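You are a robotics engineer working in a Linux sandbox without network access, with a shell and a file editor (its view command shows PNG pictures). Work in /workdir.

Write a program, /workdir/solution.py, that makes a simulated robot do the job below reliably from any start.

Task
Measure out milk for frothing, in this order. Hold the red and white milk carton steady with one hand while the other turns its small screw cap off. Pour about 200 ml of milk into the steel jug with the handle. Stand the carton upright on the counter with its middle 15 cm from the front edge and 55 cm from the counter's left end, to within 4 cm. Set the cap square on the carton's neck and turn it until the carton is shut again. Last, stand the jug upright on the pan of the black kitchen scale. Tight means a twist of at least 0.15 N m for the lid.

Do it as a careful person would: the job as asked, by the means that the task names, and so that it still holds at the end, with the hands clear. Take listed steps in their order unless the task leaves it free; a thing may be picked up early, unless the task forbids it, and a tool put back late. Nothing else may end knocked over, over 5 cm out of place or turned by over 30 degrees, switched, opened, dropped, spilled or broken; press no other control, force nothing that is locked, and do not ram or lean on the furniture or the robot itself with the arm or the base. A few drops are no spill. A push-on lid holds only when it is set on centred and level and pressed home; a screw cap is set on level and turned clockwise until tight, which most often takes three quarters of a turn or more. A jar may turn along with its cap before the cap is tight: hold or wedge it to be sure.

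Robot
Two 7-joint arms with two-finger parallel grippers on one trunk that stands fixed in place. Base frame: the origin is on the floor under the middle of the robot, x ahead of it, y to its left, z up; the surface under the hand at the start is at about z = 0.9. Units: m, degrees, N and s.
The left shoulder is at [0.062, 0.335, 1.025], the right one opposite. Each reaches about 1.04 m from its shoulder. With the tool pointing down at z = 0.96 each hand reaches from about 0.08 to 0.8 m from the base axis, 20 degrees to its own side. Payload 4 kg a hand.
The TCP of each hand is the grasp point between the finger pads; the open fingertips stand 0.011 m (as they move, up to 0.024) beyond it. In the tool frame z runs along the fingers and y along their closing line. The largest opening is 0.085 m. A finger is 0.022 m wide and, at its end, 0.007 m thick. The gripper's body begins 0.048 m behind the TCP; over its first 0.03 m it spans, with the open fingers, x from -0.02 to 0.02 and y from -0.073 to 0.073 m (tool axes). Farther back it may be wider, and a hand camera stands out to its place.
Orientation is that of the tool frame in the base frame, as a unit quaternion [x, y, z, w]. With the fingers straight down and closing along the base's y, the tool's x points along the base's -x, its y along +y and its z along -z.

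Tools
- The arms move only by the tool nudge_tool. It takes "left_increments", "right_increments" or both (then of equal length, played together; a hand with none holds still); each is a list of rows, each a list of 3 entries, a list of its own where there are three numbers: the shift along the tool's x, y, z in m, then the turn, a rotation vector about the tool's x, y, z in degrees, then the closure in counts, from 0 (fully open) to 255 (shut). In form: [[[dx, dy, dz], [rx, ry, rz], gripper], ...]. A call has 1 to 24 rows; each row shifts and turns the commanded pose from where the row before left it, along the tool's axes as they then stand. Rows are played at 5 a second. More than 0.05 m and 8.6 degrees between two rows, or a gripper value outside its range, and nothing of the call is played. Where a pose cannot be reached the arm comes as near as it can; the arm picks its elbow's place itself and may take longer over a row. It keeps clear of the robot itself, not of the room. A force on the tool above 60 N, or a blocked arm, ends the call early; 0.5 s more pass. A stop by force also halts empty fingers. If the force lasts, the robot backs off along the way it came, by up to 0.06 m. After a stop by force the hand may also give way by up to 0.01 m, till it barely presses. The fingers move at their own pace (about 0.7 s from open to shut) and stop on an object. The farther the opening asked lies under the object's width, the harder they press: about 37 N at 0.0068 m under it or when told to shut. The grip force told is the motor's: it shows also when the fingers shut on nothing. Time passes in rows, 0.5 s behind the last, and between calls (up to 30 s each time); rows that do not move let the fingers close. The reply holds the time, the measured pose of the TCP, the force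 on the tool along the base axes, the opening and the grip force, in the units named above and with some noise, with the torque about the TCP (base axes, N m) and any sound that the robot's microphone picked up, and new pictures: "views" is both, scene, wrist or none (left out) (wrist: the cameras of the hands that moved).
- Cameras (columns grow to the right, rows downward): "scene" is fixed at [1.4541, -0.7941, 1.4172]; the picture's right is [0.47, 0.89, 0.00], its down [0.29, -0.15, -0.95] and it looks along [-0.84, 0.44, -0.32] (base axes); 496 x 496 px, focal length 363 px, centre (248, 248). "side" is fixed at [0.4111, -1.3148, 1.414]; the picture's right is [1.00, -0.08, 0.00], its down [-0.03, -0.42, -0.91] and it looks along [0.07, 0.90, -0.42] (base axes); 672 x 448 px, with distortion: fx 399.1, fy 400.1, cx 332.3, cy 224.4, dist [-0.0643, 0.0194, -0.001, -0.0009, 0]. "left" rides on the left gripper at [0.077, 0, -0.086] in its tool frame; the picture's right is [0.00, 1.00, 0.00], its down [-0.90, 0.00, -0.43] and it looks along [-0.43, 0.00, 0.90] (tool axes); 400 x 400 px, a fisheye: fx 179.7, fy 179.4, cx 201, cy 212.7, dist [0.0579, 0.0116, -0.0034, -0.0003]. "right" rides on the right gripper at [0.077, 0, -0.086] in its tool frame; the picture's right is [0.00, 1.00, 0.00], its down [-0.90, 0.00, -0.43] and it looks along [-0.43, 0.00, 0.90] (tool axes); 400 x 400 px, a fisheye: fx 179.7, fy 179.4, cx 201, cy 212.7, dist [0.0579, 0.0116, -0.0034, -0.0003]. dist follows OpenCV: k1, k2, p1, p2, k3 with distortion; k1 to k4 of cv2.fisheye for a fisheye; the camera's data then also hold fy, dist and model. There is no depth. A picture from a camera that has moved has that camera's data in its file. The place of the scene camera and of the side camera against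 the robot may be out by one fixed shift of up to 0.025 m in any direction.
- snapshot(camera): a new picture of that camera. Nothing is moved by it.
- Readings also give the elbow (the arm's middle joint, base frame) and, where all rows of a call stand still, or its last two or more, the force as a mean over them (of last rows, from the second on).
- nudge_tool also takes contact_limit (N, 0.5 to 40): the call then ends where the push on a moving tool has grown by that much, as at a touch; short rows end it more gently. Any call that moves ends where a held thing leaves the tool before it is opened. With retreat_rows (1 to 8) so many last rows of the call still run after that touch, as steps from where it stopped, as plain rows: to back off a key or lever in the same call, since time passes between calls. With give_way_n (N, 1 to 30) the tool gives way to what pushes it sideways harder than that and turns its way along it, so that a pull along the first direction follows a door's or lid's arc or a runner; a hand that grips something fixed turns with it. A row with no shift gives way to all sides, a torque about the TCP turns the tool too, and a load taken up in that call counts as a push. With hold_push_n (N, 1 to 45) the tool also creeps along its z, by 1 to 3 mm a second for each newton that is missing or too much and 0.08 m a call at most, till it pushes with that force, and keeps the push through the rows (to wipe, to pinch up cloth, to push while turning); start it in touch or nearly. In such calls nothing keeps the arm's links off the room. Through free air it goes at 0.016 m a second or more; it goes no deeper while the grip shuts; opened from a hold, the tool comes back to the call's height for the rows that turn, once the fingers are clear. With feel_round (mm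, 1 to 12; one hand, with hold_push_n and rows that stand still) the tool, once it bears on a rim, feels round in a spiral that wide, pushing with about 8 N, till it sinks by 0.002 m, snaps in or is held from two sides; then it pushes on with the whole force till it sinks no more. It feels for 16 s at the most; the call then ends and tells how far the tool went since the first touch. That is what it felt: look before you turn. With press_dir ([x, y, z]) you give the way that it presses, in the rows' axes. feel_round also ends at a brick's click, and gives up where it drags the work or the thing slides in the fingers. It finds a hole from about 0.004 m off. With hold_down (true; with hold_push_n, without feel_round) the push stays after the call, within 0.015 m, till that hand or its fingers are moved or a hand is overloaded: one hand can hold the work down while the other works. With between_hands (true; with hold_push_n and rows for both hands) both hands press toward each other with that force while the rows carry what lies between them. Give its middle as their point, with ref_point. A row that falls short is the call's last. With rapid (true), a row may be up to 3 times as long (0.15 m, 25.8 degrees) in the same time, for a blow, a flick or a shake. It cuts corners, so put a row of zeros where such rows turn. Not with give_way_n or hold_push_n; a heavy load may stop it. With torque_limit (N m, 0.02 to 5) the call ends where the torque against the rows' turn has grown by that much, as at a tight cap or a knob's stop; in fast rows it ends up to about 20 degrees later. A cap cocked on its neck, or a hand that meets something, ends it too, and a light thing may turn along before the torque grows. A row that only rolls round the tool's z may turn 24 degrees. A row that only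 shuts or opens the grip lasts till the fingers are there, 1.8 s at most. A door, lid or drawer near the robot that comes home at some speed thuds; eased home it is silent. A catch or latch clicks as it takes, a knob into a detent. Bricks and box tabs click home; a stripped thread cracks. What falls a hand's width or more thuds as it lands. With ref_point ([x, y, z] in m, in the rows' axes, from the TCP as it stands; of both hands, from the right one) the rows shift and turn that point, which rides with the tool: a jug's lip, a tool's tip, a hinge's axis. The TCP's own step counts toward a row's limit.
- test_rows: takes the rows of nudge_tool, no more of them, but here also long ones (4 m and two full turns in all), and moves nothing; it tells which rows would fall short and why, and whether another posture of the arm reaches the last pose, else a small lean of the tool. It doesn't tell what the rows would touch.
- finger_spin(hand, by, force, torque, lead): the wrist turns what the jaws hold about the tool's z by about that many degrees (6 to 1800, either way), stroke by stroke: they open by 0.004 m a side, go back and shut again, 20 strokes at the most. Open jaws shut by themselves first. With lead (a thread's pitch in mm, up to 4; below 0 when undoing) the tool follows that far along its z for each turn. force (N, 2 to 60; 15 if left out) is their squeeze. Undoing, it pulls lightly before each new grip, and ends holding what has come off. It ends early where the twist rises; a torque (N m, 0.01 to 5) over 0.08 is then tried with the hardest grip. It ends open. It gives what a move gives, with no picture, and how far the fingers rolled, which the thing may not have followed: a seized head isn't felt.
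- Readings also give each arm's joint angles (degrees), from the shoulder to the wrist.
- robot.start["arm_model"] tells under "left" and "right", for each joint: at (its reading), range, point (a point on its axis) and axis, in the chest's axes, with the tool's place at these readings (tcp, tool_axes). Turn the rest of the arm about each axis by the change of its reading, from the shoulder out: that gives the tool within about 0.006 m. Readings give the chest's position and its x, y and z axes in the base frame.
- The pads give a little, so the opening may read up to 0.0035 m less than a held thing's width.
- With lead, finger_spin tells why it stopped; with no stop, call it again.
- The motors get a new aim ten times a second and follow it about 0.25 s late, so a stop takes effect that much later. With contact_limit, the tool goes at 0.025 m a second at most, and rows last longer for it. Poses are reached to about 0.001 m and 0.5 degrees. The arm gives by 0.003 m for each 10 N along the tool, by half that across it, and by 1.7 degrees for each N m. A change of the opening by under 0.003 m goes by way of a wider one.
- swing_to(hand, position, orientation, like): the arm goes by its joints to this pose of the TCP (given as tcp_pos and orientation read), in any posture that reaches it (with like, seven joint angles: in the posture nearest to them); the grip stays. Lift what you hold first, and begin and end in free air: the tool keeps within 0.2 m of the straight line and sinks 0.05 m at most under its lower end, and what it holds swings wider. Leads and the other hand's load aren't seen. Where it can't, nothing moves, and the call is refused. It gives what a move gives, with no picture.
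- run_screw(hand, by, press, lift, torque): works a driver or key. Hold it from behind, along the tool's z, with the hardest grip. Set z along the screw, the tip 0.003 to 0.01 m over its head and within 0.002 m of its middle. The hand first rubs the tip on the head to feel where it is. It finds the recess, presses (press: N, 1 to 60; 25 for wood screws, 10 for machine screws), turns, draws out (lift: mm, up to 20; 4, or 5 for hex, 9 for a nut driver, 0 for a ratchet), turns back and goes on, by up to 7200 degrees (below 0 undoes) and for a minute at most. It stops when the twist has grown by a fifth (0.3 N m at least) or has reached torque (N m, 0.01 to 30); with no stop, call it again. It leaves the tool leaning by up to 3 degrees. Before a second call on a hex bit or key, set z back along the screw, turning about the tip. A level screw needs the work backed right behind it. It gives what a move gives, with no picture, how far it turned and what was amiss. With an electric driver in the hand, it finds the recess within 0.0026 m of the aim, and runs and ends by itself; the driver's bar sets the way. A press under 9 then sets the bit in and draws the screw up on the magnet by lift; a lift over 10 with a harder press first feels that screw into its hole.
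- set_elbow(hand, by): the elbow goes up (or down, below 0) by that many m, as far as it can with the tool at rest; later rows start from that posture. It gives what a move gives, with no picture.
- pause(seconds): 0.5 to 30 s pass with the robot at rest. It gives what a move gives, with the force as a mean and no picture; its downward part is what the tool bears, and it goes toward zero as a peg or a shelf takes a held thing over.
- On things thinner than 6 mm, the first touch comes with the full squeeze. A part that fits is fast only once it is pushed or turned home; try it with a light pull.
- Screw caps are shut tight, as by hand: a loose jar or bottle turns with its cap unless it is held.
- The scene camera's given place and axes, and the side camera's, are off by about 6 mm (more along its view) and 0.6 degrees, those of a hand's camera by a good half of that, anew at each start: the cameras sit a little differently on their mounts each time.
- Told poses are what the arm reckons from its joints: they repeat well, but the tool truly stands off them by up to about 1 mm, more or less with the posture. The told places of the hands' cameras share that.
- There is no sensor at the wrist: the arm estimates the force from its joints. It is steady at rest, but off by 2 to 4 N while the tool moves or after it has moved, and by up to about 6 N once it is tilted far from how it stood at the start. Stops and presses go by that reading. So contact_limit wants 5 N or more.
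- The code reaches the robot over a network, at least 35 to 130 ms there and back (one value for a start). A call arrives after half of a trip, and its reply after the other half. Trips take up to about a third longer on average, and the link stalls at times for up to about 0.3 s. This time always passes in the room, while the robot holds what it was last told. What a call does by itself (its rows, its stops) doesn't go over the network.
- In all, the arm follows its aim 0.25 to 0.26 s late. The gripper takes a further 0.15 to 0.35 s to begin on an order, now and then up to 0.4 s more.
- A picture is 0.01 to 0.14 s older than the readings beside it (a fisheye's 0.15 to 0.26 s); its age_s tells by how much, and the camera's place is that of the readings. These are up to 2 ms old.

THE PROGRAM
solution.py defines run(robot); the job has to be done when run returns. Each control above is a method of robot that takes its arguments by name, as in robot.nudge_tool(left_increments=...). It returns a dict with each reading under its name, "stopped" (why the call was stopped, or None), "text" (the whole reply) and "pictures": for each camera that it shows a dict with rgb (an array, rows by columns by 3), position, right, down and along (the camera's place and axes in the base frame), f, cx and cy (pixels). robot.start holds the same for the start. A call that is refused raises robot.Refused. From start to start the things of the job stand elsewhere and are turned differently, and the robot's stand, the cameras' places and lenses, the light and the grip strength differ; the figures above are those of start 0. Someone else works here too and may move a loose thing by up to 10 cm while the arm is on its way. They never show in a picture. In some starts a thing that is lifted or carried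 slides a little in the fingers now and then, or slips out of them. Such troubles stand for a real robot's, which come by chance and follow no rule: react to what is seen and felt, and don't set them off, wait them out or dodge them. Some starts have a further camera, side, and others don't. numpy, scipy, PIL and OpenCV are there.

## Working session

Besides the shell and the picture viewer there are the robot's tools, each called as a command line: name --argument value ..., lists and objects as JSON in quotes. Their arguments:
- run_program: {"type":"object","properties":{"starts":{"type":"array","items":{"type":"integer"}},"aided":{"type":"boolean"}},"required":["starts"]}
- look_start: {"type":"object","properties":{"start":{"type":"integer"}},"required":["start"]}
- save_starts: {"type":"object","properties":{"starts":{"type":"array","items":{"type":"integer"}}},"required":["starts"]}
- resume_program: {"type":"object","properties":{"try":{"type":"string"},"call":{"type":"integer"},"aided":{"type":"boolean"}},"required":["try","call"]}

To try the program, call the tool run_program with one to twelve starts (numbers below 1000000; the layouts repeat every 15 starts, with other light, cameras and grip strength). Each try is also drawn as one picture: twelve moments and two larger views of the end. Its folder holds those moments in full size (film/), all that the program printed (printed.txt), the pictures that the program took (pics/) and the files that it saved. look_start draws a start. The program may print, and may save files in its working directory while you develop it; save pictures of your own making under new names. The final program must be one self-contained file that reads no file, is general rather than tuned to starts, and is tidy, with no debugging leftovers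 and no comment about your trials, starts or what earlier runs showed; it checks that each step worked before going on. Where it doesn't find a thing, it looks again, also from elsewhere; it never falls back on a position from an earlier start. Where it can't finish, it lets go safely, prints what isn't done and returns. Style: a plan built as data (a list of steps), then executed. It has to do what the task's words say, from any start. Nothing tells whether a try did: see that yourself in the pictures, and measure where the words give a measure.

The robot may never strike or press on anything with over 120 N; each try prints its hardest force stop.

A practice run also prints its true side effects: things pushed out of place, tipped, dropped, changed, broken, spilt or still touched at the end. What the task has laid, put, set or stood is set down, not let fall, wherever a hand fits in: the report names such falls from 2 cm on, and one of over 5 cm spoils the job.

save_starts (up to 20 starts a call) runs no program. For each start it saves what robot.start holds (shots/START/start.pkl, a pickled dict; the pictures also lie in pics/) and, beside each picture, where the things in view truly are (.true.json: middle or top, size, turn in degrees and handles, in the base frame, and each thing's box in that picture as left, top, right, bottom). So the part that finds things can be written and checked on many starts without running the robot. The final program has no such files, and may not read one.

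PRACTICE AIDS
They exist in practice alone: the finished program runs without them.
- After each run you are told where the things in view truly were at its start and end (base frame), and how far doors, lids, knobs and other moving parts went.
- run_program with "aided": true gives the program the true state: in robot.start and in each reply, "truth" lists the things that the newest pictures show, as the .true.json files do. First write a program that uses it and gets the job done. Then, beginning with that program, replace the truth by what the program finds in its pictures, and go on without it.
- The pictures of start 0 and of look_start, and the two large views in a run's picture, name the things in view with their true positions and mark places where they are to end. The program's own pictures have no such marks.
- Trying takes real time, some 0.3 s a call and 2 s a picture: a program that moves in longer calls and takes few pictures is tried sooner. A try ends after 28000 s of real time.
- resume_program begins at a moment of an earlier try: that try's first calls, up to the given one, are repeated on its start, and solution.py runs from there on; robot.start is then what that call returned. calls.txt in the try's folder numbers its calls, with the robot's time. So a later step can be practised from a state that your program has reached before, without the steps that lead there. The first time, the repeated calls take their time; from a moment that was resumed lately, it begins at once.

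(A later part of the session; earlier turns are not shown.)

```bash
cd /workdir && grep -v "weigh.carry\|^   *end" runs/022_start24/printed.txt | cut -c1-250 | head -70
```

```text
  277.8 weigh l (4s) P[0.2001,0.1197,1.38] J[36,-25,-25,74,15,92,-32] F[-2.2,0.0,0.6] w0.0851 g0.0 t45.35 
  280.2 weigh.fly r (3s) P[0.4151,-0.0167,1.2622] J[33,10,-18,60,12,90,-23] F[-1.0,-0.6,-1.1] w0.0847 g0.0 E[0.13,-0.29,1.44] 
  snap 1 weigh.scan C[0.506,-0.186,1.016]-45/0 J[0.537,0.058,0.955]44/0 L[0.506,-0.186,1.131]-133/0
  281.9 weigh.fly r (2s) P[0.4848,0.0143,1.1069] J[27,23,-19,70,8,73,-5] F[-0.5,-0.3,1.6] w0.0847 g0.0 E[0.2,-0.26,1.41] 
  snap 2 weigh.inspect C[0.506,-0.186,1.016]-45/0 J[0.537,0.058,0.955]44/0 L[0.506,-0.186,1.131]-133/0
    = locate [0.5251 0.0465] 44.1286 1.0315 0.9175
  285.9 weigh.bring_jug r (5s) P[0.4483,0.0471,1.0407] J[94,31,25,116,86,55,-142] F[-1.2,1.2,-0.2] w0.0847 g0.0 E[0.05,-0.11,1.39] 
  snap 3 weigh.confirm C[0.506,-0.186,1.016]-45/0 J[0.537,0.058,0.955]44/0 L[0.506,-0.186,1.131]-133/0
    = refine [0.5248 0.0479] 44.5104 1.0386 0.6082
  290.7 weigh.feel r (6s) P[0.5209,0.0462,0.9673] J[84,43,27,114,100,47,-157] F[-1.4,-1.0,-0.5] w0.0847 g0.2 E[0.09,-0.04,1.33] 
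  292.4 weigh.jaws r (3s) P[0.5205,0.0457,0.9678] J[84,43,27,114,100,47,-157] F[-1.0,-0.2,-1.1] w0.0784 g34.0 E[0.09,-0.04,1.33] 
  snap 4 weigh.confirm C[0.506,-0.186,1.016]-45/0 J[0.594,0.273,0.985]45/0
    = refine [0.7558 0.2692] -0.4713 0.9849 0.8351
While trying to stand the jug on the scale: TEST
  306.9 recover.feel r (6s) P[0.5789,0.2607,0.9684] J[77,61,18,62,71,54,-115] F[-1.1,0.5,-2.6] w0.0784 g34.4 E[0.15,0.03,1.23] stopped in row 9 (right hand): FORCE
  308.3 recover.jaws r (3s) P[0.5789,0.2606,0.9687] J[77,61,18,62,70,54,-115] F[-1.5,0.2,-0.7] w0.0851 g0.0 E[0.15,0.03,1.23] 
  309.1 recover.jaws r (1s) P[0.5789,0.2606,0.9685] J[77,61,18,62,70,54,-115] F[-1.3,-0.1,-0.6] w0.0851 g0.2 E[0.15,0.03,1.23] 
  312.0 recover.feel r (4s) P[0.5217,0.2602,0.9873] J[82,57,18,67,70,58,-116] F[-0.7,-0.7,-0.2] w0.0851 g0.0 E[0.11,0.02,1.25] 
  316.1 recover r (6s) P[0.4072,0.1108,1.1174] J[36,35,-66,81,74,92,-101] F[0.6,-0.7,-1.3] w0.0851 g0.0 E[0.26,-0.2,1.37] right hand out of reach, approached as far as the arm can: row 7 (row 7: the arm would meet the other arm; short by 0.029 m and 
While trying to stand the jug on the scale: the right hand was held up: it falls short
  316.8 recover.jaws r (1s) P[0.4072,0.1112,1.117] J[36,35,-65,80,74,92,-101] F[0.9,-0.8,-1.3] w0.0851 g0.0 E[0.26,-0.2,1.37] 
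  317.6 recover.feel r (1s) P[0.4072,0.1112,1.117] J[36,35,-65,80,74,92,-101] F[0.8,-1.0,-1.3] w0.0851 g0.0 E[0.26,-0.2,1.37] right hand out of reach, approached as far as the arm can: row 1 (row 1: the arm would meet the other arm; short by 0.02 m a
  318.4 recover r (1s) P[0.4072,0.1112,1.1171] J[36,35,-65,80,74,92,-101] F[0.8,-1.1,-1.4] w0.0851 g0.1 E[0.26,-0.2,1.37] right hand out of reach, approached as far as the arm can: row 1 (row 1: the arm would meet the other arm; short by 0.035 m and 
While trying to stand the jug on the scale: the right hand was held up: it falls short
  319.2 recover.jaws r (1s) P[0.4072,0.1112,1.117] J[36,35,-65,80,74,92,-101] F[0.8,-1.0,-1.5] w0.0851 g0.0 E[0.26,-0.2,1.37] 
  320.0 recover.feel r (1s) P[0.4072,0.1112,1.117] J[36,35,-65,80,74,92,-101] F[0.9,-1.0,-1.3] w0.0851 g0.0 E[0.26,-0.2,1.37] right hand out of reach, approached as far as the arm can: row 1 (row 1: the arm would meet the other arm; short by 0.02 m a
  320.8 recover r (1s) P[0.4072,0.1112,1.117] J[36,35,-65,80,74,92,-101] F[0.9,-0.9,-1.3] w0.0851 g0.0 E[0.26,-0.2,1.37] right hand out of reach, approached as far as the arm can: row 1 (row 1: the arm would meet the other arm; short by 0.035 m and 8
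While trying to stand the jug on the scale: the right hand was held up: it falls short
  321.6 recover.jaws r (1s) P[0.4072,0.1112,1.117] J[36,35,-65,80,74,92,-101] F[0.8,-1.1,-1.1] w0.0851 g0.1 E[0.26,-0.2,1.37] 
  322.4 recover.feel r (1s) P[0.4072,0.1112,1.117] J[36,35,-65,80,74,92,-101] F[0.7,-1.1,-1.1] w0.0851 g0.1 E[0.26,-0.2,1.37] right hand out of reach, approached as far as the arm can: row 1 (row 1: the arm would meet the other arm; short by 0.02 m a
While trying to stand the jug on the scale: row 1 steps farther than a row can; nothing moved
  323.2 recover.jaws r (1s) P[0.4072,0.1112,1.117] J[36,35,-65,80,74,92,-101] F[0.5,-1.2,-1.2] w0.0851 g0.1 E[0.26,-0.2,1.37] 
  324.0 recover.feel r (1s) P[0.4072,0.1112,1.117] J[36,35,-65,80,74,92,-101] F[0.6,-0.9,-1.1] w0.0851 g0.1 E[0.26,-0.2,1.37] right hand out of reach, approached as far as the arm can: row 1 (row 1: the arm would meet the other arm; short by 0.02 m a
While trying to stand the jug on the scale: row 1 steps farther than a row can; nothing moved
  324.9 recover.jaws r (1s) P[0.4072,0.1112,1.117] J[36,35,-65,80,74,92,-101] F[0.7,-0.9,-1.1] w0.0851 g0.0 E[0.26,-0.2,1.37] 
  325.6 recover.feel r (1s) P[0.4072,0.1112,1.117] J[36,35,-65,80,74,92,-101] F[0.5,-1.0,-0.9] w0.0851 g0.0 E[0.26,-0.2,1.37] right hand out of reach, approached as far as the arm can: row 1 (row 1: the arm would meet the other arm; short by 0.02 m a
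While trying to stand the jug on the scale: row 1 steps farther than a row can; nothing moved
  326.5 recover.jaws r (1s) P[0.4072,0.1112,1.117] J[36,35,-65,80,74,92,-101] F[0.6,-0.9,-1.0] w0.0851 g0.1 E[0.26,-0.2,1.37] 
  327.3 recover.feel r (1s) P[0.4072,0.1112,1.117] J[36,35,-65,80,74,92,-101] F[0.4,-1.0,-1.0] w0.0851 g0.1 E[0.26,-0.2,1.37] right hand out of reach, approached as far as the arm can: row 1 (row 1: the arm would meet the other arm; short by 0.02 m a
While trying to stand the jug on the scale: row 1 steps farther than a row can; nothing moved
stand the jug on the scale False
```

```bash
cd /workdir; ls; cat build.sh; wc -l src/*.py; cat src/head.py src/motion.py
```

```text
__pycache__
brief.py
build.sh
crop.py
dev_backup.py
final.py
held.py
mont.py
moves.py
pics
runs
shots
show_truth.py
showsnaps.py
solution.py
src
src_bak_014
src_bak_016
ss.py
start0
sumry.sh
t1.py
t10.py
t11.py
t12.py
t13.py
t14.py
t15.py
t16.py
t17.py
t18.py
t19.py
t2.py
t20.py
t21.py
t22.py
t23.py
t24.py
t25.py
t26.py
t27.py
t3.py
t4.py
t5.py
t6.py
t7.py
t8.py
t9.py
v
vt.py
#!/bin/bash
cd /workdir; cat src/head.py src/motion.py src/vision.py src/hand.py src/job.py > final.py
if [ "$1" = dev ]; then cat final.py src/dev.py > solution.py; else cp final.py solution.py; fi
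python3 -m py_compile solution.py && wc -l solution.py; awk 'length>120{print FILENAME": "FNR}' final.py
  131 src/a1.py
   27 src/cam.py
   58 src/dev.py
   19 src/e1.py
   50 src/e2.py
   15 src/e3.py
   23 src/e4.py
   17 src/e5.py
   24 src/e6.py
   25 src/e7.py
  153 src/hand.py
   43 src/head.py
  469 src/job.py
   47 src/kin.py
   71 src/lib0.py
  105 src/motion.py
  214 src/vision.py
   19 src/x1.py
   19 src/x2.py
 1529 total
"""Measure out milk for frothing: uncap the carton, pour into the jug, shut the carton, weigh the jug.

The left hand holds and tips the carton. The right hand does the rest, and its camera finds the
things. Lengths are in metres, angles in degrees, places in the base frame.
"""
import itertools
import re
from collections import namedtuple

import cv2
import numpy as np
from scipy import ndimage, optimize
from scipy.spatial.transform import Rotation

# Sizes, and heights of things that stand on the counter.
COUNTER, PAN = 0.9, 0.918
CARTON_WIDTH, CARTON_TOP, NECK_TOP = 0.069, 1.12, 1.133
CAP_RADIUS, CAP_HEIGHT, CAP_TOP = 0.0135, 0.011, 1.136
JUG_MOUTH, JUG_TOP, JUG_TAPER = 0.0347, 1.01, 0.17
CAMERA = np.array([0.077, 0.0, -0.086])     # a hand's camera in its tool frame
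RIGHT_SHOULDER = np.array([0.062, -0.335])

# Heights of the TCP, and the clearance under what is carried.
HOLD_Z, OVERHEAD_Z = 1.02, 1.19
CARTON_LIFT, JUG_LIFT = 0.025, 0.012

# The way that the left hand points as it pours, the jug's handle then, and the right hand at the scale.
POUR_AZIMUTH, HANDLE_AZIMUTH, PAN_AZIMUTH = -25.0, 45.0, 15.0

# Each stop of the pouring path: the carton's tilt, how far its spout is short of the jug's middle,
# the spout's height, and the degrees a row on the way there. The milk runs until it is level with
# the spout, so the last tilt sets the amount.
Stop = namedtuple("Stop", "tilt short z pace")
POUR_PATH = (Stop(0, 0.14, 1.16, 4), Stop(25, 0.075, 1.155, 4), Stop(45, 0.035, 1.115, 4), Stop(58, 0.024, 1.083, 4),
             Stop(66, 0.02, 1.066, 3), Stop(74, 0.02, 1.059, 1), Stop(81, 0.02, 1.055, 1))
AMOUNT, FULL_TILT, ML_PER_DEGREE = 200.0, 83.1, 29.0
FULL_LEVEL, ML_PER_METRE = COUNTER + 0.043, 4700.0

TRIES = 8


class Setback(Exception):
    """Something did not go as planned."""


# ---------------------------------------------------------------- poses and reach

def wrap(angle, period=360.0):
    return (angle + period / 2) % period - period / 2


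def heading(angle):
    """Level unit vector (x, y) at that many degrees from the base's x."""
    return np.array([np.cos(np.radians(angle)), np.sin(np.radians(angle))])


def bearing(start, end):
    return np.degrees(np.arctan2(end[1] - start[1], end[0] - start[0]))


def pose(xy, z, azimuth, tilt=0.0, roll=0.0):
    """A tool pose. The fingers lean by tilt from straight down toward azimuth; at roll 0 they
    close along a level line and the camera is on the side of the azimuth, or on top."""
    return np.array([xy[0], xy[1], z, azimuth, tilt, roll], float)


def axes(p):
    """The tool's x, y, z of a pose, as columns."""
    return Rotation.from_euler("ZYZ", [p[3], 180.0 - p[4], 180.0 + p[5]], degrees=True).as_matrix()


def shifted(p, offset):
    """The pose moved by an offset given in its own axes."""
    return np.r_[p[:3] + axes(p) @ np.asarray(offset, float), p[3:]]


def raised(p, by):
    return p + [0, 0, by, 0, 0, 0]


def eye(xy, z, azimuth, tilt=0.0):
    """The tool pose that puts the hand's camera at a place."""
    return shifted(pose(xy, z, azimuth, tilt), -CAMERA)


def lookout(y):
    """A pose from which the camera overlooks the stretch of counter around y."""
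    return eye([0.45, y], 1.37, np.interp(y, [-0.33, 0], [0, 25]), np.interp(y, [-0.33, 0], [15, 22]))


def overhead(p, z=OVERHEAD_Z, radius=0.525):
    """A pose over all that stands on the counter, as near to p as the right arm gets up there."""
    reach = p[:2] - RIGHT_SHOULDER
    xy = RIGHT_SHOULDER + reach * min(1.0, radius / np.linalg.norm(reach))
    return p if p[2] >= z - 0.01 else pose(xy, z, *p[3:])


def jug_grip(xy, floor, azimuth=0.0):
    """The right hand's pose round the jug's body, where that stands at a height."""
    return pose(xy - 0.005 * heading(azimuth), floor + 0.068, azimuth, 72)


def between(a, b, step, turn):
    """Poses from a (left out) to b, at most step metres and turn degrees apart."""
    change = b - a
    count = max(np.linalg.norm(change[:3]) / step, np.abs(change[3:]).sum() / turn, 1)
    return list(np.linspace(a, b, int(np.ceil(count - 1e-6)) + 1)[1:])


class Kinematics:
    """One arm's geometry, for judging beforehand what it can reach."""

    def __init__(self, model, chest):
        self.zero = np.array(model["at"])
        self.low, self.high = np.array(model["range"]).T
        self.points = np.array(model["point"]) + chest
        self.joint_axes = np.array(model["axis"]) / np.linalg.norm(model["axis"], axis=1)[:, None]
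        self.tcp = np.array(model["tcp"]) + chest
        self.tool = Rotation.from_matrix(np.array(model["tool_axes"]).T).as_matrix()

    def forward(self, joints):
        """The TCP, the tool's axes, and a point and the direction of each joint's axis."""
        turns = Rotation.from_rotvec(self.joint_axes * (joints - self.zero)[:, None], degrees=True)
        rot, shift, points, directions = np.eye(3), np.zeros(3), [], []
        for point, axis, turn in zip(self.points, self.joint_axes, turns.as_matrix()):
            points.append(rot @ point + shift)
            directions.append(rot @ axis)
            shift = shift + rot @ (point - turn @ point)
            rot = rot @ turn
        return rot @ self.tcp + shift, rot @ self.tool, np.array(points), np.array(directions)

    def follow(self, joints, poses):
        """The joint angles after going through the poses, or None if that nears a joint's end."""
        joints = np.array(joints, float)
        for p in poses:
            goal = axes(p)
            for _ in range(25):
                tcp, tool, points, directions = self.forward(joints)
                miss = np.r_[p[:3] - tcp, 0.3 * Rotation.from_matrix(goal @ tool.T).as_rotvec()]
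                if np.linalg.norm(miss) < 5e-4:
                    break
                jac = np.vstack([np.cross(directions, tcp - points).T, 0.3 * directions.T])
                change = np.degrees(jac.T @ np.linalg.solve(jac @ jac.T + 1e-4 * np.eye(6), miss))
                joints += change * min(1.0, 15.0 / np.abs(change).max())
                joints = np.clip(joints, self.low + [3, 3, 3, 14, 3, 3, 8], self.high - [3, 3, 3, 3, 3, 3, 8])
            else:
                return None
        return joints
```

```bash
cd /workdir; cat src/job.py
```

```text
# ---------------------------------------------------------------- the job

LEFT_PARK, LEFT_PARK_POSTURE = pose([0.2, 0.12], 1.22, -55), (50, -7, -5, 81, 0, 106, 0)
LEFT_WATCH = pose([0.2, 0.12], 1.38, -25, 45)
LEFT_HOLD_POSTURE = (67, 28, -1, 120, -26, -62, 12)
RIGHT_POSTURE = (0, -4, 0, 70, 0, 98, 0)

# Gripping from above: the TCP's height, how far back the fingers are clear, how high to lift,
# the turn after which the grip repeats, and by how much it may be askew.
TopGrip = namedtuple("TopGrip", "z clearance lift period skews")
TOP_GRIPS = {CARTON.name: TopGrip(1.094, 0.08, CARTON_LIFT, 90, (0,)),
             JUG.name: TopGrip(0.99, 0.06, JUG_LIFT, 180, (0, 14, -14, 25, -25))}


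class Job:
    """The steps of the task, and what has been found out so far."""

    def __init__(self, robot):
        self.left, self.right = Hand(robot, "left"), Hand(robot, "right")
        self.left_is_out = False
        self.edge, self.end = None, None    # x of the counter's front edge, y of its left end
        self.seen = {}
        self.print_at_grip, self.slide = None, None
        self.tilt = FULL_TILT

    def spot(self, from_edge, from_end):
        return np.array([self.edge + from_edge, self.end - from_end])

    @property
    def pouring_place(self):
        return np.array([0.525, self.end - 0.32])

    # Looking

    def fly(self, goal):
        """Take the right hand to a pose, over whatever stands in between."""
        if np.linalg.norm(goal[:2] - self.right.aim[:2]) < 0.1:
            self.right.go(goal)
        else:
            self.right.go(overhead(self.right.aim), overhead(goal), goal)

    def scan(self, what, lookouts, measure, enough):
        """Measure from one lookout after another until the result is clear enough."""
        for y in lookouts:
            self.fly(lookout(y))
            found = measure(self.right.look())
            if found[-1] >= enough:
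                return found
        raise Setback(f"{what} is not to be seen")

    def inspect(self, thing, near):
        """Look at a place from close above. True if the thing is there."""
        for _ in range(2):
            distance, outward = np.linalg.norm(near - RIGHT_SHOULDER), bearing(RIGHT_SHOULDER, near)
            if thing is JUG:
                self.fly(eye(near, JUG_TOP + 0.2, outward, np.interp(distance, [0.66, 0.78], [15, 32])))
            elif thing is CARTON and distance > 0.58:
                self.fly(eye(near, CARTON_TOP + 0.16, outward, 25))
            else:
                self.fly(eye(near, thing.top + 0.15, 0))
            seen = locate(self.right.look(), thing, near)
            if seen.quality < 0.72:
                return False
            self.seen[thing.name] = seen
            if np.linalg.norm(seen.xy - near) < 0.012:
                break
            near = seen.xy
        return True

    def has_room(self, thing, xy):
        """The jug is sought left of the carton and the cap right of it, where the hand has room."""
        if thing is CARTON:
            return True
        offset = xy[1] - self.seen[CARTON.name].xy[1]
        return offset > 0.13 if thing is JUG else offset < -0.13

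    def find(self, thing):
        """Where a thing stands now. If it is not where it last was, the counter is searched."""
        if thing.name in self.seen and self.inspect(thing, self.seen[thing.name].xy):
            return self.seen[thing.name]
        for y in thing.lookouts:
            self.fly(lookout(y))
            guesses = search(self.right.look(), thing.look, thing.top, [self.edge + 0.02, y - 0.3],
                             [self.edge + 0.29, min(y + 0.33, self.end - 0.04)], 0.003)
            places = [guess.xy for guess in guesses if guess.quality > 0.5 and self.has_room(thing, guess.xy)]
            if any(self.inspect(thing, place) for place in places[:3]):
                return self.seen[thing.name]
        raise Setback(f"the {thing.name} is not to be seen")

    def confirm(self, thing, within=0.007, enough=0.35):
        """Check, without moving a hand, that a thing stands where it should."""
        last, hand = self.seen[thing.name], self.left if thing is SCALE else self.right
        seen = refine(hand.look(), thing.look, thing.top, last.xy, last.yaw)
        if seen.quality < enough or np.linalg.norm(seen.xy - last.xy) > within:
            raise Setback(f"the {thing.name} is not where it was")

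    def find_edge(self):
        self.left.swing(LEFT_PARK, LEFT_PARK_POSTURE)
        self.right.swing(lookout(-0.33), RIGHT_POSTURE)
        grid = level_grid([0.25, -0.55], [0.6, -0.1], COUNTER, 0.003)
        point, _ = self.scan("the counter's front edge", CARTON.lookouts,
                             lambda view: strongest_step(view, brightness, grid), 0.5)
        self.edge = point[0]

    def find_end(self):
        grid = level_grid([self.edge + 0.06, 0.05], [self.edge + 0.26, 0.55], COUNTER, 0.003).swapaxes(0, 1)
        point, _ = self.scan("the counter's left end", (0.0, 0.06, -0.06),
                             lambda view: strongest_step(view, lambda rgb: -woodiness(rgb), grid), 0.3)
        self.end = point[1]

    def calibrate(self):
        """Find how the right camera sits on its mount, from the carton seen three ways round."""
        self.right.camera_shift = np.zeros(3)
        if np.linalg.norm(self.find(CARTON).xy - RIGHT_SHOULDER) > 0.52:
            self.stage_carton()
        near, sights = self.seen[CARTON.name].xy, []
        for azimuth in (0, -80, 80):
            self.right.go(eye(near, CARTON_TOP + 0.15, azimuth))
            view = self.right.look()
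            sights.append((self.right.turn, view.position[2] - CARTON_TOP, locate(view, CARTON, near)))
        shift, disagreement = camera_error(sights)
        if disagreement > 0.002 or min(seen.quality for _, _, seen in sights) < 0.72:
            raise Setback("the looks at the carton disagree")
        self.right.camera_shift = shift

    # Moving things with the right hand

    def put_down(self, hand, height):
        """Stand the load where it is, let go of it and note its new place."""
        thing = hand.load
        if hand.holds():
            hand.settle(height)
        self.seen[thing.name] = Seen(hand.place[:2], self.seen[thing.name].yaw if thing is JUG else 0, 1, 0)
        hand.let_go()

    def plan_shift(self, thing, place, yaw):
        """A grip from above and the pose to set down in, turned as far toward yaw as the arm allows."""
        seen, style = self.seen[thing.name], TOP_GRIPS[thing.name]
        outward, back = bearing(RIGHT_SHOULDER, seen.xy), [0, 0, -style.clearance - 0.015]
        for tilt, share in itertools.product((0, 20, 35), (1, 0.5, 0)):
            turn = share * wrap(yaw - seen.yaw, thing.look.period)
            azimuths = [seen.yaw + skew + part for skew in style.skews for part in range(-360, 361, style.period)]
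            azimuths = [a for a in azimuths if -140 < a < 200 and (tilt == 0 or abs(a - outward) <= 75)]
            azimuths.sort(key=lambda a: abs(a + turn / 2 - outward) + 2 * abs(wrap(a - seen.yaw, style.period)))
            for azimuth in azimuths:
                grip, goal = pose(seen.xy, style.z, azimuth, tilt), pose(place, style.z, azimuth + turn, tilt)
                if self.right.reaches(shifted(grip, back), grip, goal, shifted(goal, back)):
                    return grip, goal
        raise Setback(f"the {thing.name} is out of reach")

    def shift(self, thing, place, yaw):
        """Move a thing over the counter, gripped from above. If it slips it is put down on the way."""
        style, (grip, goal) = TOP_GRIPS[thing.name], self.plan_shift(thing, place, yaw)
        self.right.go(*[shifted(grip, [0, 0, -style.clearance - extra]) for extra in (0.015, 0)])
        self.confirm(thing)
        self.right.take(thing, grip)
        for stop in (grip, *between(grip, goal, 0.06, 60)):
            self.right.carry(raised(stop, style.lift), step=0.015, turn=7.0)
            if self.right.has_slipped():
                break
        self.put_down(self.right, style.z)
        self.right.back_off(style.clearance + 0.01)

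    def stage_carton(self):
        """Stand the carton where the left hand can take it: clear of the jug, one side toward that hand."""
        for _ in range(TRIES):
            carton = self.find(CARTON)
            off = np.abs([*(carton.xy - self.spot(0.15, 0.595)), wrap(carton.yaw - 45, 90)])
            if all(off < [0.025, 0.055, 10]):
                return
            self.shift(CARTON, self.spot(0.14, 0.63), 45)
        raise Setback("the carton does not stay where it is put")

    def stage_jug(self):
        """Stand the jug where the left hand can pour into it, its handle pointing away."""
        for _ in range(TRIES):
            jug = self.find(JUG)
            if np.linalg.norm(jug.xy - self.pouring_place) < 0.015 and abs(wrap(jug.yaw - HANDLE_AZIMUTH)) < 12:
                return
            self.shift(JUG, self.pouring_place, HANDLE_AZIMUTH)
        raise Setback("the jug does not stay where it is put")

    # The carton in the left hand

    def hold_carton(self):
        carton = self.find(CARTON)
        grip = pose(carton.xy, HOLD_Z, -45 + wrap(carton.yaw + 45, 90), 90)
        self.left.swing(raised(shifted(grip, [0, 0, -0.15]), 0.12), LEFT_HOLD_POSTURE)
        self.left_is_out = True
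        self.confirm(CARTON)
        self.left.go(shifted(grip, [0, 0, -0.065]))
        self.confirm(CARTON)
        self.left.take(CARTON, grip)
        self.print_at_grip, self.slide = self.left.look_at_load(), Slide(0.0, 0.0, 0.0, 1.0)

    def regrip_carton(self):
        """Let the carton stand by itself, then take it again at the usual height."""
        self.put_down(self.left, HOLD_Z + self.slide.down)
        self.left.go(pose(self.left.aim, HOLD_Z, self.left.aim[3], 90), step=0.012)
        self.left.take(CARTON, self.left.aim)
        self.watch_slide()

    def watch_slide(self):
        self.slide = carton_slide(self.print_at_grip, self.left.look_at_load())
        if self.slide.quality < 0.6 or any(np.abs(self.slide[:3]) > [0.03, 6, 0.005]):
            raise Setback("the carton has shifted in the fingers")

    def carry_carton(self, xy, azimuth):
        """Carry the carton upright in short legs, gripping it afresh if it has slid down far."""
        start, goal = pose(self.left.aim, HOLD_Z, self.left.aim[3], 90), pose(xy, HOLD_Z, azimuth, 90)
        for stop in between(start, goal, 0.1, 90):
            if self.slide.down > 0.012:
                self.regrip_carton()
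            up = CARTON_LIFT + self.slide.down
            self.left.carry(raised(start, up), raised(stop, up))
            self.watch_slide()
            start = stop

    def tipped(self, stop):
        """The left hand's pose for a stop of the pouring path."""
        xy = self.seen[JUG.name].xy - stop.short * heading(POUR_AZIMUTH + 90)
        return shifted(pose(xy, stop.z, POUR_AZIMUTH, 90, -stop.tilt), [HOLD_Z + self.slide.down - NECK_TOP, 0, 0])

    def tip_back(self):
        stops = [self.tipped(stop) for stop in POUR_PATH if stop.tilt < -self.left.aim[5]]
        if stops:
            self.left.go(*stops[::-1], step=0.015, turn=5.0)

    def pour(self):
        jug = self.seen[JUG.name]
        self.fly(eye(jug.xy + 0.115 * heading(POUR_AZIMUTH), 1.33, POUR_AZIMUTH + 90, 25))
        self.confirm(JUG)
        self.carry_carton(self.tipped(POUR_PATH[0])[:2], POUR_AZIMUTH)
        if self.slide.down > 0.012:
            self.regrip_carton()
        for stop in POUR_PATH:
            self.left.carry(self.tipped(stop), turn=stop.pace)
            self.watch_slide()
            if stop.tilt < 60:
                self.confirm(JUG)
        self.left.carry(self.tipped(POUR_PATH[-1]._replace(tilt=self.tilt)), turn=0.06)
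        self.tip_back()
        self.left.check_grip()

    def stand_carton(self):
        goal = self.spot(0.15, 0.55)
        self.watch_slide()
        if self.left.place[2] > HOLD_Z + 0.01 or np.linalg.norm(self.left.place[:2] - goal) > 0.015:
            self.carry_carton(goal, -45)
            self.regrip_carton()
        if np.linalg.norm(self.find(CARTON).xy - goal) > 0.02:
            raise Setback("the carton is not at its place")

    def release_carton(self):
        """Take both hands clear of the standing carton."""
        self.fly(lookout(-0.48))
        if self.left_is_out:
            self.left.let_go()
            self.left.back_off(0.065)
            self.left.go(raised(shifted(self.left.aim, [0, 0, -0.045]), 0.14))
            self.left.swing(LEFT_PARK, LEFT_PARK_POSTURE)
            self.left_is_out = False

    def leave_carton(self):
        self.release_carton()
        if np.linalg.norm(self.find(CARTON).xy - self.spot(0.15, 0.55)) > 0.025:
            raise Setback("the carton is not at its place")

    # The milk

    def milk_in_jug(self):
        """Millilitres in the jug, judged by the milk's level, or None if that can't be made out."""
        jug = self.seen[JUG.name]
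        for azimuth in (30, 50):
            self.fly(eye(jug.xy - 0.085 * heading(azimuth), 1.21, azimuth, 35))
            view = self.right.look()
            rim = refine(view, JUG_LOOK, JUG_TOP, jug.xy, jug.yaw)
            level, clearness = milk_level(view, rim.xy)
            if rim.quality > 0.6 and clearness > 0.022:
                return AMOUNT + (level - FULL_LEVEL) * ML_PER_METRE
        return None

    def top_up(self):
        """Pour again, a little more steeply, while the jug is clearly short."""
        for _ in range(TRIES):
            amount = self.milk_in_jug()
            if amount is None:
                print("The milk's level could not be seen; the amount rests on the carton's tilt alone.")
                return
            if amount > 0.86 * AMOUNT:
                print(f"The jug holds about {amount:.0f} ml.")
                return
            self.tilt += min((AMOUNT - amount) / ML_PER_DEGREE, 1.5)
            self.pour()
            self.stand_carton()
        raise Setback("the jug stays short of milk")

    # The cap

    def uncap(self):
        carton = self.find(CARTON)
        if not is_capped(self.right.look(), carton.xy):
            return
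        grip = pose(carton.xy, CAP_TOP + 0.011, 0)
        for _ in range(TRIES):
            self.right.closure = 125
            self.right.go(raised(grip, 0.035), grip, step=0.02)
            reason, _ = self.right.spin(-540)
            if "come off" in reason:
                self.right.load = CAP
                self.lay_cap()
                self.find(CAP)
                return
            self.right.jaws(125)
            self.right.back_off(0.035)
        raise Setback(f"the cap does not come off: {reason}")

    def lay_cap(self):
        """Lay the cap on the counter, to the right of the carton."""
        place = pose(self.spot(0.12, 0.79), COUNTER + 0.024, 0)
        self.right.carry(overhead(self.right.aim), step=0.01)
        self.right.carry(overhead(place), raised(place, 0.015), step=0.03, turn=7.0)
        self.put_down(self.right, place[2] + 0.003)
        self.right.back_off(0.05)

    def recap(self):
        neck = self.find(CARTON).xy
        grip = pose(self.find(CAP).xy, COUNTER + 0.0245, 0)
        self.right.closure = 110
        self.right.go(raised(grip, 0.025))
        self.right.take(CAP, grip)
        seat = pose(neck, CAP_TOP + 0.0165, 0)
        self.right.carry(overhead(grip), overhead(seat), raised(seat, 0.012), step=0.03)
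        self.right.feel(raised(seat, -0.003), 0.002, 6)
        if self.right.place[2] > seat[2] + 0.002:
            self.right.feel_round()
        self.right.check_grip()
        if self.right.place[2] > seat[2] + 0.003:
            raise Setback("the cap does not sit on the neck")
        self.right.load, rolled = None, 0.0
        for _ in range(2):
            reason, further = self.right.spin(540, torque=0.3)
            rolled += further
            if reason:
                break
        self.right.back_off(0.04)
        self.right.closure = 0
        if "torque asked" not in reason or rolled < 150:
            raise Setback(f"the cap did not go tight on its thread: {reason}")
        carton = self.find(CARTON)
        if not is_capped(self.right.look(), carton.xy):
            raise Setback("the cap is not on the carton")

    # The scale

    def find_pan(self):
        """The jug's place on the pan: near its middle, with room for the handle toward the wall."""
        low, high = self.spot(0.15, 0.45), self.spot(0.6, 0.05)
        scale = self.scan("the scale", SCALE.lookouts,
                          lambda view: search(view, SCALE.look, PAN, low, high, 0.004)[0], 0.75)
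        self.seen[SCALE.name] = scale
        return scale.xy + turned([0.012, -0.008, 0], scale.yaw)[:2]

    def carry_jug(self, stop):
        """One short leg with the full jug, making up for what it has slid."""
        goal = raised(stop, JUG_LIFT + self.right.sag())
        self.right.carry(np.r_[self.right.aim[:2], goal[2], self.right.aim[3:]], goal)

    def bring_jug(self, pan):
        """Take the jug up to the scale's front, then over its display on to the pan."""
        jug, in_front = self.find(JUG), pan - [0.18, 0]
        in_lane = all(self.pouring_place - 0.02 < jug.xy) and all(jug.xy < in_front + 0.02)
        if not in_lane or abs(jug.yaw - HANDLE_AZIMUTH) > 15:
            self.stage_jug()
        grip, on_pan = jug_grip(self.seen[JUG.name].xy, COUNTER), jug_grip(pan, PAN, PAN_AZIMUTH)
        self.right.go(raised(shifted(grip, [0, 0, -0.075]), 0.05))
        self.confirm(JUG)
        self.right.take(JUG, grip)
        for stop in (grip, *between(grip, jug_grip(in_front, COUNTER), 0.05, 90), jug_grip(in_front, PAN)):
            self.carry_jug(stop)
            if self.right.has_slipped():
                raise Setback("the jug has slid in the fingers")
        self.confirm(SCALE, within=0.02, enough=0.45)
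        for stop in between(jug_grip(in_front, PAN), on_pan, 0.032, 90):
            self.carry_jug(stop)
        self.put_down(self.right, on_pan[2])
        self.right.back_off(0.07)

    def weigh(self):
        self.left.go(LEFT_WATCH)
        pan = self.find_pan()
        if np.linalg.norm(self.seen[JUG.name].xy - pan) > 0.025:
            self.bring_jug(pan)
        self.right.go(eye(pan - 0.14 * heading(PAN_AZIMUTH), 1.2, PAN_AZIMUTH, 50))
        self.seen[JUG.name] = Seen(pan, HANDLE_AZIMUTH + PAN_AZIMUTH, 1, 0)
        self.confirm(JUG_ON_PAN, within=0.02)

    # After a setback

    def recover(self):
        """Put down whatever is held, upright, and take both hands clear."""
        left, right = self.left, self.right
        if left.load and left.holds():
            self.tip_back()
            self.slide = carton_slide(self.print_at_grip, left.look_at_load())
            if abs(self.slide.pitch) > 4:
                left.go(pose(left.aim, left.aim[2] + 0.01, left.aim[3], 90 - np.clip(self.slide.pitch, -10, 22)))
        if left.load:
            self.put_down(left, HOLD_Z)
        if right.load is CAP and right.holds():
            self.lay_cap()
        elif right.load:
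            self.put_down(right, right.rest_height)
        if right.aim is None:
            return
        right.let_go()
        if right.aim[2] < OVERHEAD_Z - 0.02:
            right.feel(shifted(right.aim, [0, 0, -0.06]), 0.02, 20)
        if not self.left_is_out:
            right.go(pose(overhead(right.aim, 1.22, 0.42), 1.22, right.aim[3], min(right.aim[4], 20)))
            right.swing(lookout(-0.33), RIGHT_POSTURE)
        self.release_carton()


# Each step: what it achieves, its action, and what has to be set up again before a new try.
Step = namedtuple("Step", "aim action again")
REHOLD = (Job.stage_carton, Job.hold_carton)
RESTAGE = (Job.stage_carton, Job.stage_jug, Job.hold_carton)
PLAN = [
    Step("find the counter's front edge", Job.find_edge, ()),
    Step("find the counter's left end", Job.find_end, ()),
    Step("find the carton", Job.calibrate, ()),
    Step("stand the carton ready", Job.stage_carton, ()),
    Step("stand the jug ready", Job.stage_jug, ()),
    Step("hold the carton steady", Job.hold_carton, (Job.stage_carton,)),
    Step("turn the cap off", Job.uncap, REHOLD),
    Step("pour the milk into the jug", Job.pour, RESTAGE),
    Step("stand the carton at its place", Job.stand_carton, REHOLD),
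    Step("check the amount of milk", Job.top_up, (*RESTAGE, Job.stand_carton)),
    Step("screw the cap on tight", Job.recap, (*REHOLD, Job.stand_carton, Job.uncap)),
    Step("leave the carton standing", Job.leave_carton, (*REHOLD, Job.stand_carton)),
    Step("stand the jug on the scale", Job.weigh, ()),
]


def carry_out(step, job, troubles):
    """Try a step a few times, with everything put down and the hands clear after each setback."""
    actions = (step.action,)
    for _ in range(TRIES):
        try:
            for action in actions:
                action(job)
            return True
        except troubles as trouble:
            print(f"While trying to {step.aim}: {trouble}")
        actions = (Job.recover, *step.again, step.action)
    return False


def run(robot):
    job, troubles = Job(robot), (Setback, robot.Refused)
    for index, step in enumerate(PLAN):
        if not carry_out(step, job, troubles):
            carry_out(Step("let go safely", Job.recover, ()), job, troubles)
            print("Not done:", "; ".join(left_over.aim for left_over in PLAN[index:]))
            return
    print("The job is done.")
```

```bash
cd /workdir; cat src/hand.py src/dev.py src/x2.py; cat sumry.sh
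```

```text
# ---------------------------------------------------------------- one hand

class Hand:
    """One arm with its gripper and camera."""

    def __init__(self, robot, side):
        self.robot, self.side = robot, side
        self.reply = robot.start
        self.arm = Kinematics(robot.start["arm_model"][side], np.array(robot.start["chest position"]))
        self.camera_shift = np.zeros(3)
        self.closure = 0
        self.aim = None
        self.load, self.rest_height, self.grip_width, self.idle_force = None, None, None, None

    def reading(self, name):
        return np.array(self.reply[f"{self.side}_{name}"], float)

    @property
    def place(self):
        return self.reading("tcp_pos")

    @property
    def turn(self):
        return Rotation.from_quat(self.reading("orientation")).as_matrix()

    def look(self):
        picture = self.robot.snapshot(camera=self.side)["pictures"][self.side]
        return View(picture, self.turn @ self.camera_shift)

    def look_at_load(self):
        """A view that is read by places in the tool frame."""
        view = self.look()
        view.position, view.axes = (view.position - self.place) @ self.turn, view.axes @ self.turn
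        return view

    def miss(self, p):
        """How far the tool is from a pose, 1 degree counting as 1 mm."""
        angle = np.degrees(Rotation.from_matrix(self.turn.T @ axes(p)).magnitude())
        return max(np.linalg.norm(self.place - p[:3]), 0.001 * angle)

    def route(self, stops, step, turn):
        return [p for a, b in zip([self.aim, *stops], stops) for p in between(a, b, step, turn)]

    def reaches(self, *stops):
        return self.arm.follow(self.reading("joint angles"), self.route(stops, 0.1, 30)) is not None

    def play(self, poses, **options):
        """Go through closely spaced poses. Returns why it stopped early, or None."""
        for first in range(0, len(poses), 24):
            part, rows = poses[first:first + 24], []
            place, turn = self.place, self.turn
            for p in part:
                goal = axes(p)
                rows.append([(turn.T @ (p[:3] - place)).tolist(),
                             Rotation.from_matrix(turn.T @ goal).as_rotvec(degrees=True).tolist(),
                             self.closure])
                place, turn = p[:3], goal
            self.reply = self.robot.nudge_tool(**{f"{self.side}_increments": rows}, **options)
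            self.aim = part[-1]
            if self.reply["stopped"] or self.miss(self.aim) > 0.012:
                self.aim = np.r_[self.place, min(part, key=self.miss)[3:]]
                return self.reply["stopped"] or "it falls short"
        return None

    def swing(self, goal, posture):
        self.reply = self.robot.swing_to(hand=self.side, position=goal[:3].tolist(), like=list(posture),
                                         orientation=Rotation.from_matrix(axes(goal)).as_quat().tolist())
        self.aim = goal
        if self.reply["stopped"] or self.miss(goal) > 0.012:
            raise Setback(f"the {self.side} hand did not get to its place: {self.reply['stopped']}")

    def go(self, *stops, step=0.04, turn=7.0):
        """Move through free air."""
        stopped = self.play(self.route(stops, step, turn))
        if stopped:
            raise Setback(f"the {self.side} hand was held up: {stopped}")

    def feel(self, goal, step, limit):
        """Move slowly toward a pose. True if the hand met something on the way."""
        return self.play(self.route([goal], step, 4.0), contact_limit=limit) is not None

    def feel_round(self):
        """Press the load lightly on a rim and circle until it sinks in."""
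        still = [[[0, 0, 0], [0, 0, 0], self.closure]] * 2
        self.reply = self.robot.nudge_tool(**{f"{self.side}_increments": still}, hold_push_n=8, feel_round=4)
        self.aim = np.r_[self.place, self.aim[3:]]

    def jaws(self, closure):
        self.closure = closure
        self.reply = self.robot.nudge_tool(**{f"{self.side}_increments": [[[0, 0, 0], [0, 0, 0], closure]]})

    def holds(self):
        """Whether the load is in the fingers. A slack grip gets a second to take hold again."""
        if self.reading("grasp_force") < 8:
            self.reply = self.robot.pause(seconds=1.0)
        return self.reading("grasp_force") >= 8 and abs(self.reading("width") - self.load.width) < 0.006

    def check_grip(self):
        if not self.holds():
            raise Setback(f"the {self.load.name} is not in the {self.side} hand")

    def take(self, thing, grip):
        """Move in on a standing thing and close on it."""
        if self.feel(grip, 0.02, 10):
            raise Setback(f"the {self.side} hand met something on its way to the {thing.name}")
        self.jaws(255)
        self.load, self.rest_height = thing, grip[2]
        self.check_grip()
        self.grip_width, self.idle_force = self.reading("width"), self.reading("ft_force")[2]

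    def sag(self):
        """How far the jug, which narrows upward, has slid down in the fingers."""
        return max(self.grip_width - self.reading("width"), 0.0) / JUG_TAPER

    def has_slipped(self):
        """Whether the load has slid down far. Of the carton, the counter then takes the weight."""
        if self.load is JUG:
            return self.sag() > 0.012
        return self.reading("ft_force")[2] > self.idle_force - 3.5

    def carry(self, *stops, step=0.012, turn=5.0):
        self.go(*stops, step=step, turn=turn)
        self.check_grip()

    def settle(self, height):
        """Lower the load until it stands. A touch above the expected height has to repeat."""
        last = height
        for _ in range(TRIES):
            self.feel(np.r_[self.aim[:2], height - 0.004, self.aim[3:]], 0.004, 8 if self.load is CARTON else 6)
            if self.place[2] < height or abs(self.place[2] - last) < 0.003:
                return
            last = self.place[2]
            self.go(raised(self.aim, 0.004))
        raise Setback(f"the {self.load.name} does not come to stand")

    def let_go(self):
        self.jaws(0)
        self.load = None

    def back_off(self, distance):
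        self.go(shifted(self.aim, [0, 0, -distance]), step=0.025)

    def spin(self, by, **options):
        """Turn the cap under the upright tool. Returns why it ended and how far the fingers rolled."""
        self.reply = self.robot.finger_spin(hand=self.side, by=by, force=30, lead=3 * np.sign(by), **options)
        rough = self.reading("joint angles")[6] + bearing(RIGHT_SHOULDER, self.place)
        y = self.turn[:, 1]
        self.aim = pose(self.place, self.place[2], rough + wrap(np.degrees(np.arctan2(y[0], -y[1])) - rough))
        self.closure = 255 if self.reading("grasp_force") >= 8 else 125
        rolled = re.search(r"fingers rolled: -?([\d.]+)", self.reply["text"])
        return self.reply["stopped"] or "", float(rolled.group(1)) if rolled else 0.0


# ---- development only
import pickle, time, sys, traceback
class Spy:
    def __init__(s, robot):
        s._r = robot; s.start = robot.start; s.Refused = robot.Refused; s.n = 0; s.last = robot.start; s.t0 = time.time()
    def __getattr__(s, name):
        f = getattr(s._r, name)
        def call(**k):
            t0 = time.time(); r = f(**k); dt = time.time() - t0
            names = [fr.name for fr in traceback.extract_stack()[:-1]]
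            names = [n for n in names[names.index('carry_out') + 1:] if n not in ('look', 'look_at_load', 'play', 'go', '<lambda>')] if 'carry_out' in names else ['x']
            if name == 'snapshot':
                s.n += 1; cam = k['camera']; tag = '.'.join(names[:1] + names[1:][-1:])
                hand = getattr(JOB[0], cam)
                pickle.dump(dict(pic=r['pictures'][cam], last={a: b for a, b in s.last.items() if a not in ('pictures','arm_model')}, truth=r.get('truth'), cam=cam, cal=hand.camera_shift), open(f'snap_{s.n:03d}_{tag}.pkl', 'wb'))
                short = {'milk carton': 'C', 'lid': 'L', 'steel milk jug': 'J'}
                tt = ' '.join(f"{short[t['name']]}{t['centre']}{t['yaw']:.0f}/{t['tilt']}" for t in r.get('truth') or [] if t['name'] in short).replace(', ', ',')
                print(f'  snap {s.n} {tag}', tt)
            elif 'time' in r:
                s.last = r
                h = k.get('hand') or ('left' if 'left_increments' in k or name == 'pause' else 'right')
                ex = ' | '.join(l for l in r['text'].split('\n') if not l.startswith(('left_', 'right_', 'chest', 'time', 'head pan')) and 'joints allow' not in l)
                ex = ex.replace("the force on the tool changed by as much as was asked; the commanded pose now lies on the row's line, as far along as the tool got", 'FORCE')
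                tilt = np.degrees(np.arccos(min(1, Rotation.from_quat(r[h + '_orientation']).as_matrix()[2, 0])))
                print(f"  {r['time']:.1f} {'.'.join(names[:1] + names[1:][-1:])} {h[0]} ({dt:.0f}s) P{r[h+'_tcp_pos']} J{[round(a) for a in r[h+'_joint angles']]} F{r[h+'_ft_force']} w{r[h+'_width']} g{r[h+'_grasp_force']}".replace(', ', ','), f't{tilt:.2f}' if h == 'left' else f"E{[round(a,2) for a in r['right_elbow']]}".replace(' ',''), ex[:200])
            return r
        return call
JOB = []
def _traced(f):
    def g(*a, **k):
        r = f(*a, **k); print('    =', f.__name__, ' '.join(str(np.round(np.asarray(x, float), 4)) for x in (r if isinstance(r, tuple) else (r,)))); return r
    return g
for _n in ('locate', 'carton_slide', 'milk_level', 'camera_error', 'strongest_step', 'is_capped'): globals()[_n] = _traced(globals()[_n])
_init = Job.__init__
def _new(self, robot): _init(self, robot); JOB.append(self)
Job.__init__ = _new
def display(job):
    S = job.seen['jug'].xy
    job.right.look()
def capwide(job):
    job.fly(lookout(-0.48)); job.right.look()
PLAN.append(Step('display', display, ()))
_cf = Job.confirm
def confirm(self, thing, *a, **k):
    global refine
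    keep = refine; refine = _traced(keep)
    try: _cf(self, thing, *a, **k)
    finally: refine = keep
Job.confirm = confirm
_run = run
def run(robot):
    spy = Spy(robot)
    try: _run(spy)
    except Exception: print(traceback.format_exc()[-900:])
    print('real', time.time() - spy.t0)
    print(' ' * 3000 + 'end')

# experiment: the weighing with setbacks raised by the test itself
def run(robot):
    spy = Spy(robot); job = Job(spy)
    job.edge, job.end = 0.35, 0.36
    job.left.aim = LEFT_PARK
    R = job.right; R.aim = pose(R.place, R.place[2], 0, 0)
    R.camera_shift = np.array([-0.0036, 0.0023, 0.0042])
    job.seen['jug'] = Seen(np.array([0.5254, 0.0476]), 45, 1, 1)
    job.seen['carton'] = Seen(np.array([0.506, -0.186]), 45, 1, 1)
    keep, todo = Job.confirm, [SCALE, JUG_ON_PAN]
    def confirm(self, thing, *a, **k):
        keep(self, thing, *a, **k)
        if todo and thing is todo[0]:
            todo.pop(0); raise Setback('TEST')
    Job.confirm = confirm
    for step in [s for s in PLAN if s.action is Job.weigh]:
        print(step.aim, carry_out(step, job, (Setback, robot.Refused)))
    print(' ' * 3000 + 'end')
for d in runs/$1*; do echo == $d; grep -E "^(While|Not|The)" $d/printed.txt | cut -c1-200; for t in pour weigh; do echo -n "$t: "; grep -A1 -E "snap [0-9]+ $t.confirm" $d/printed.txt | grep refine | awk '{printf "%.2f ", $NF} END {print ""}'; done; grep carton_slide $d/printed.txt | awk '{printf "(%.0f %.0f %.0f %.2f) ", $3*1000,$4,$5*1000,$6} END {print ""}'; grep -E "recap.spin" $d/printed.txt | sed 's/.*E\[[^]]*\]//' | cut -c1-200; done
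```

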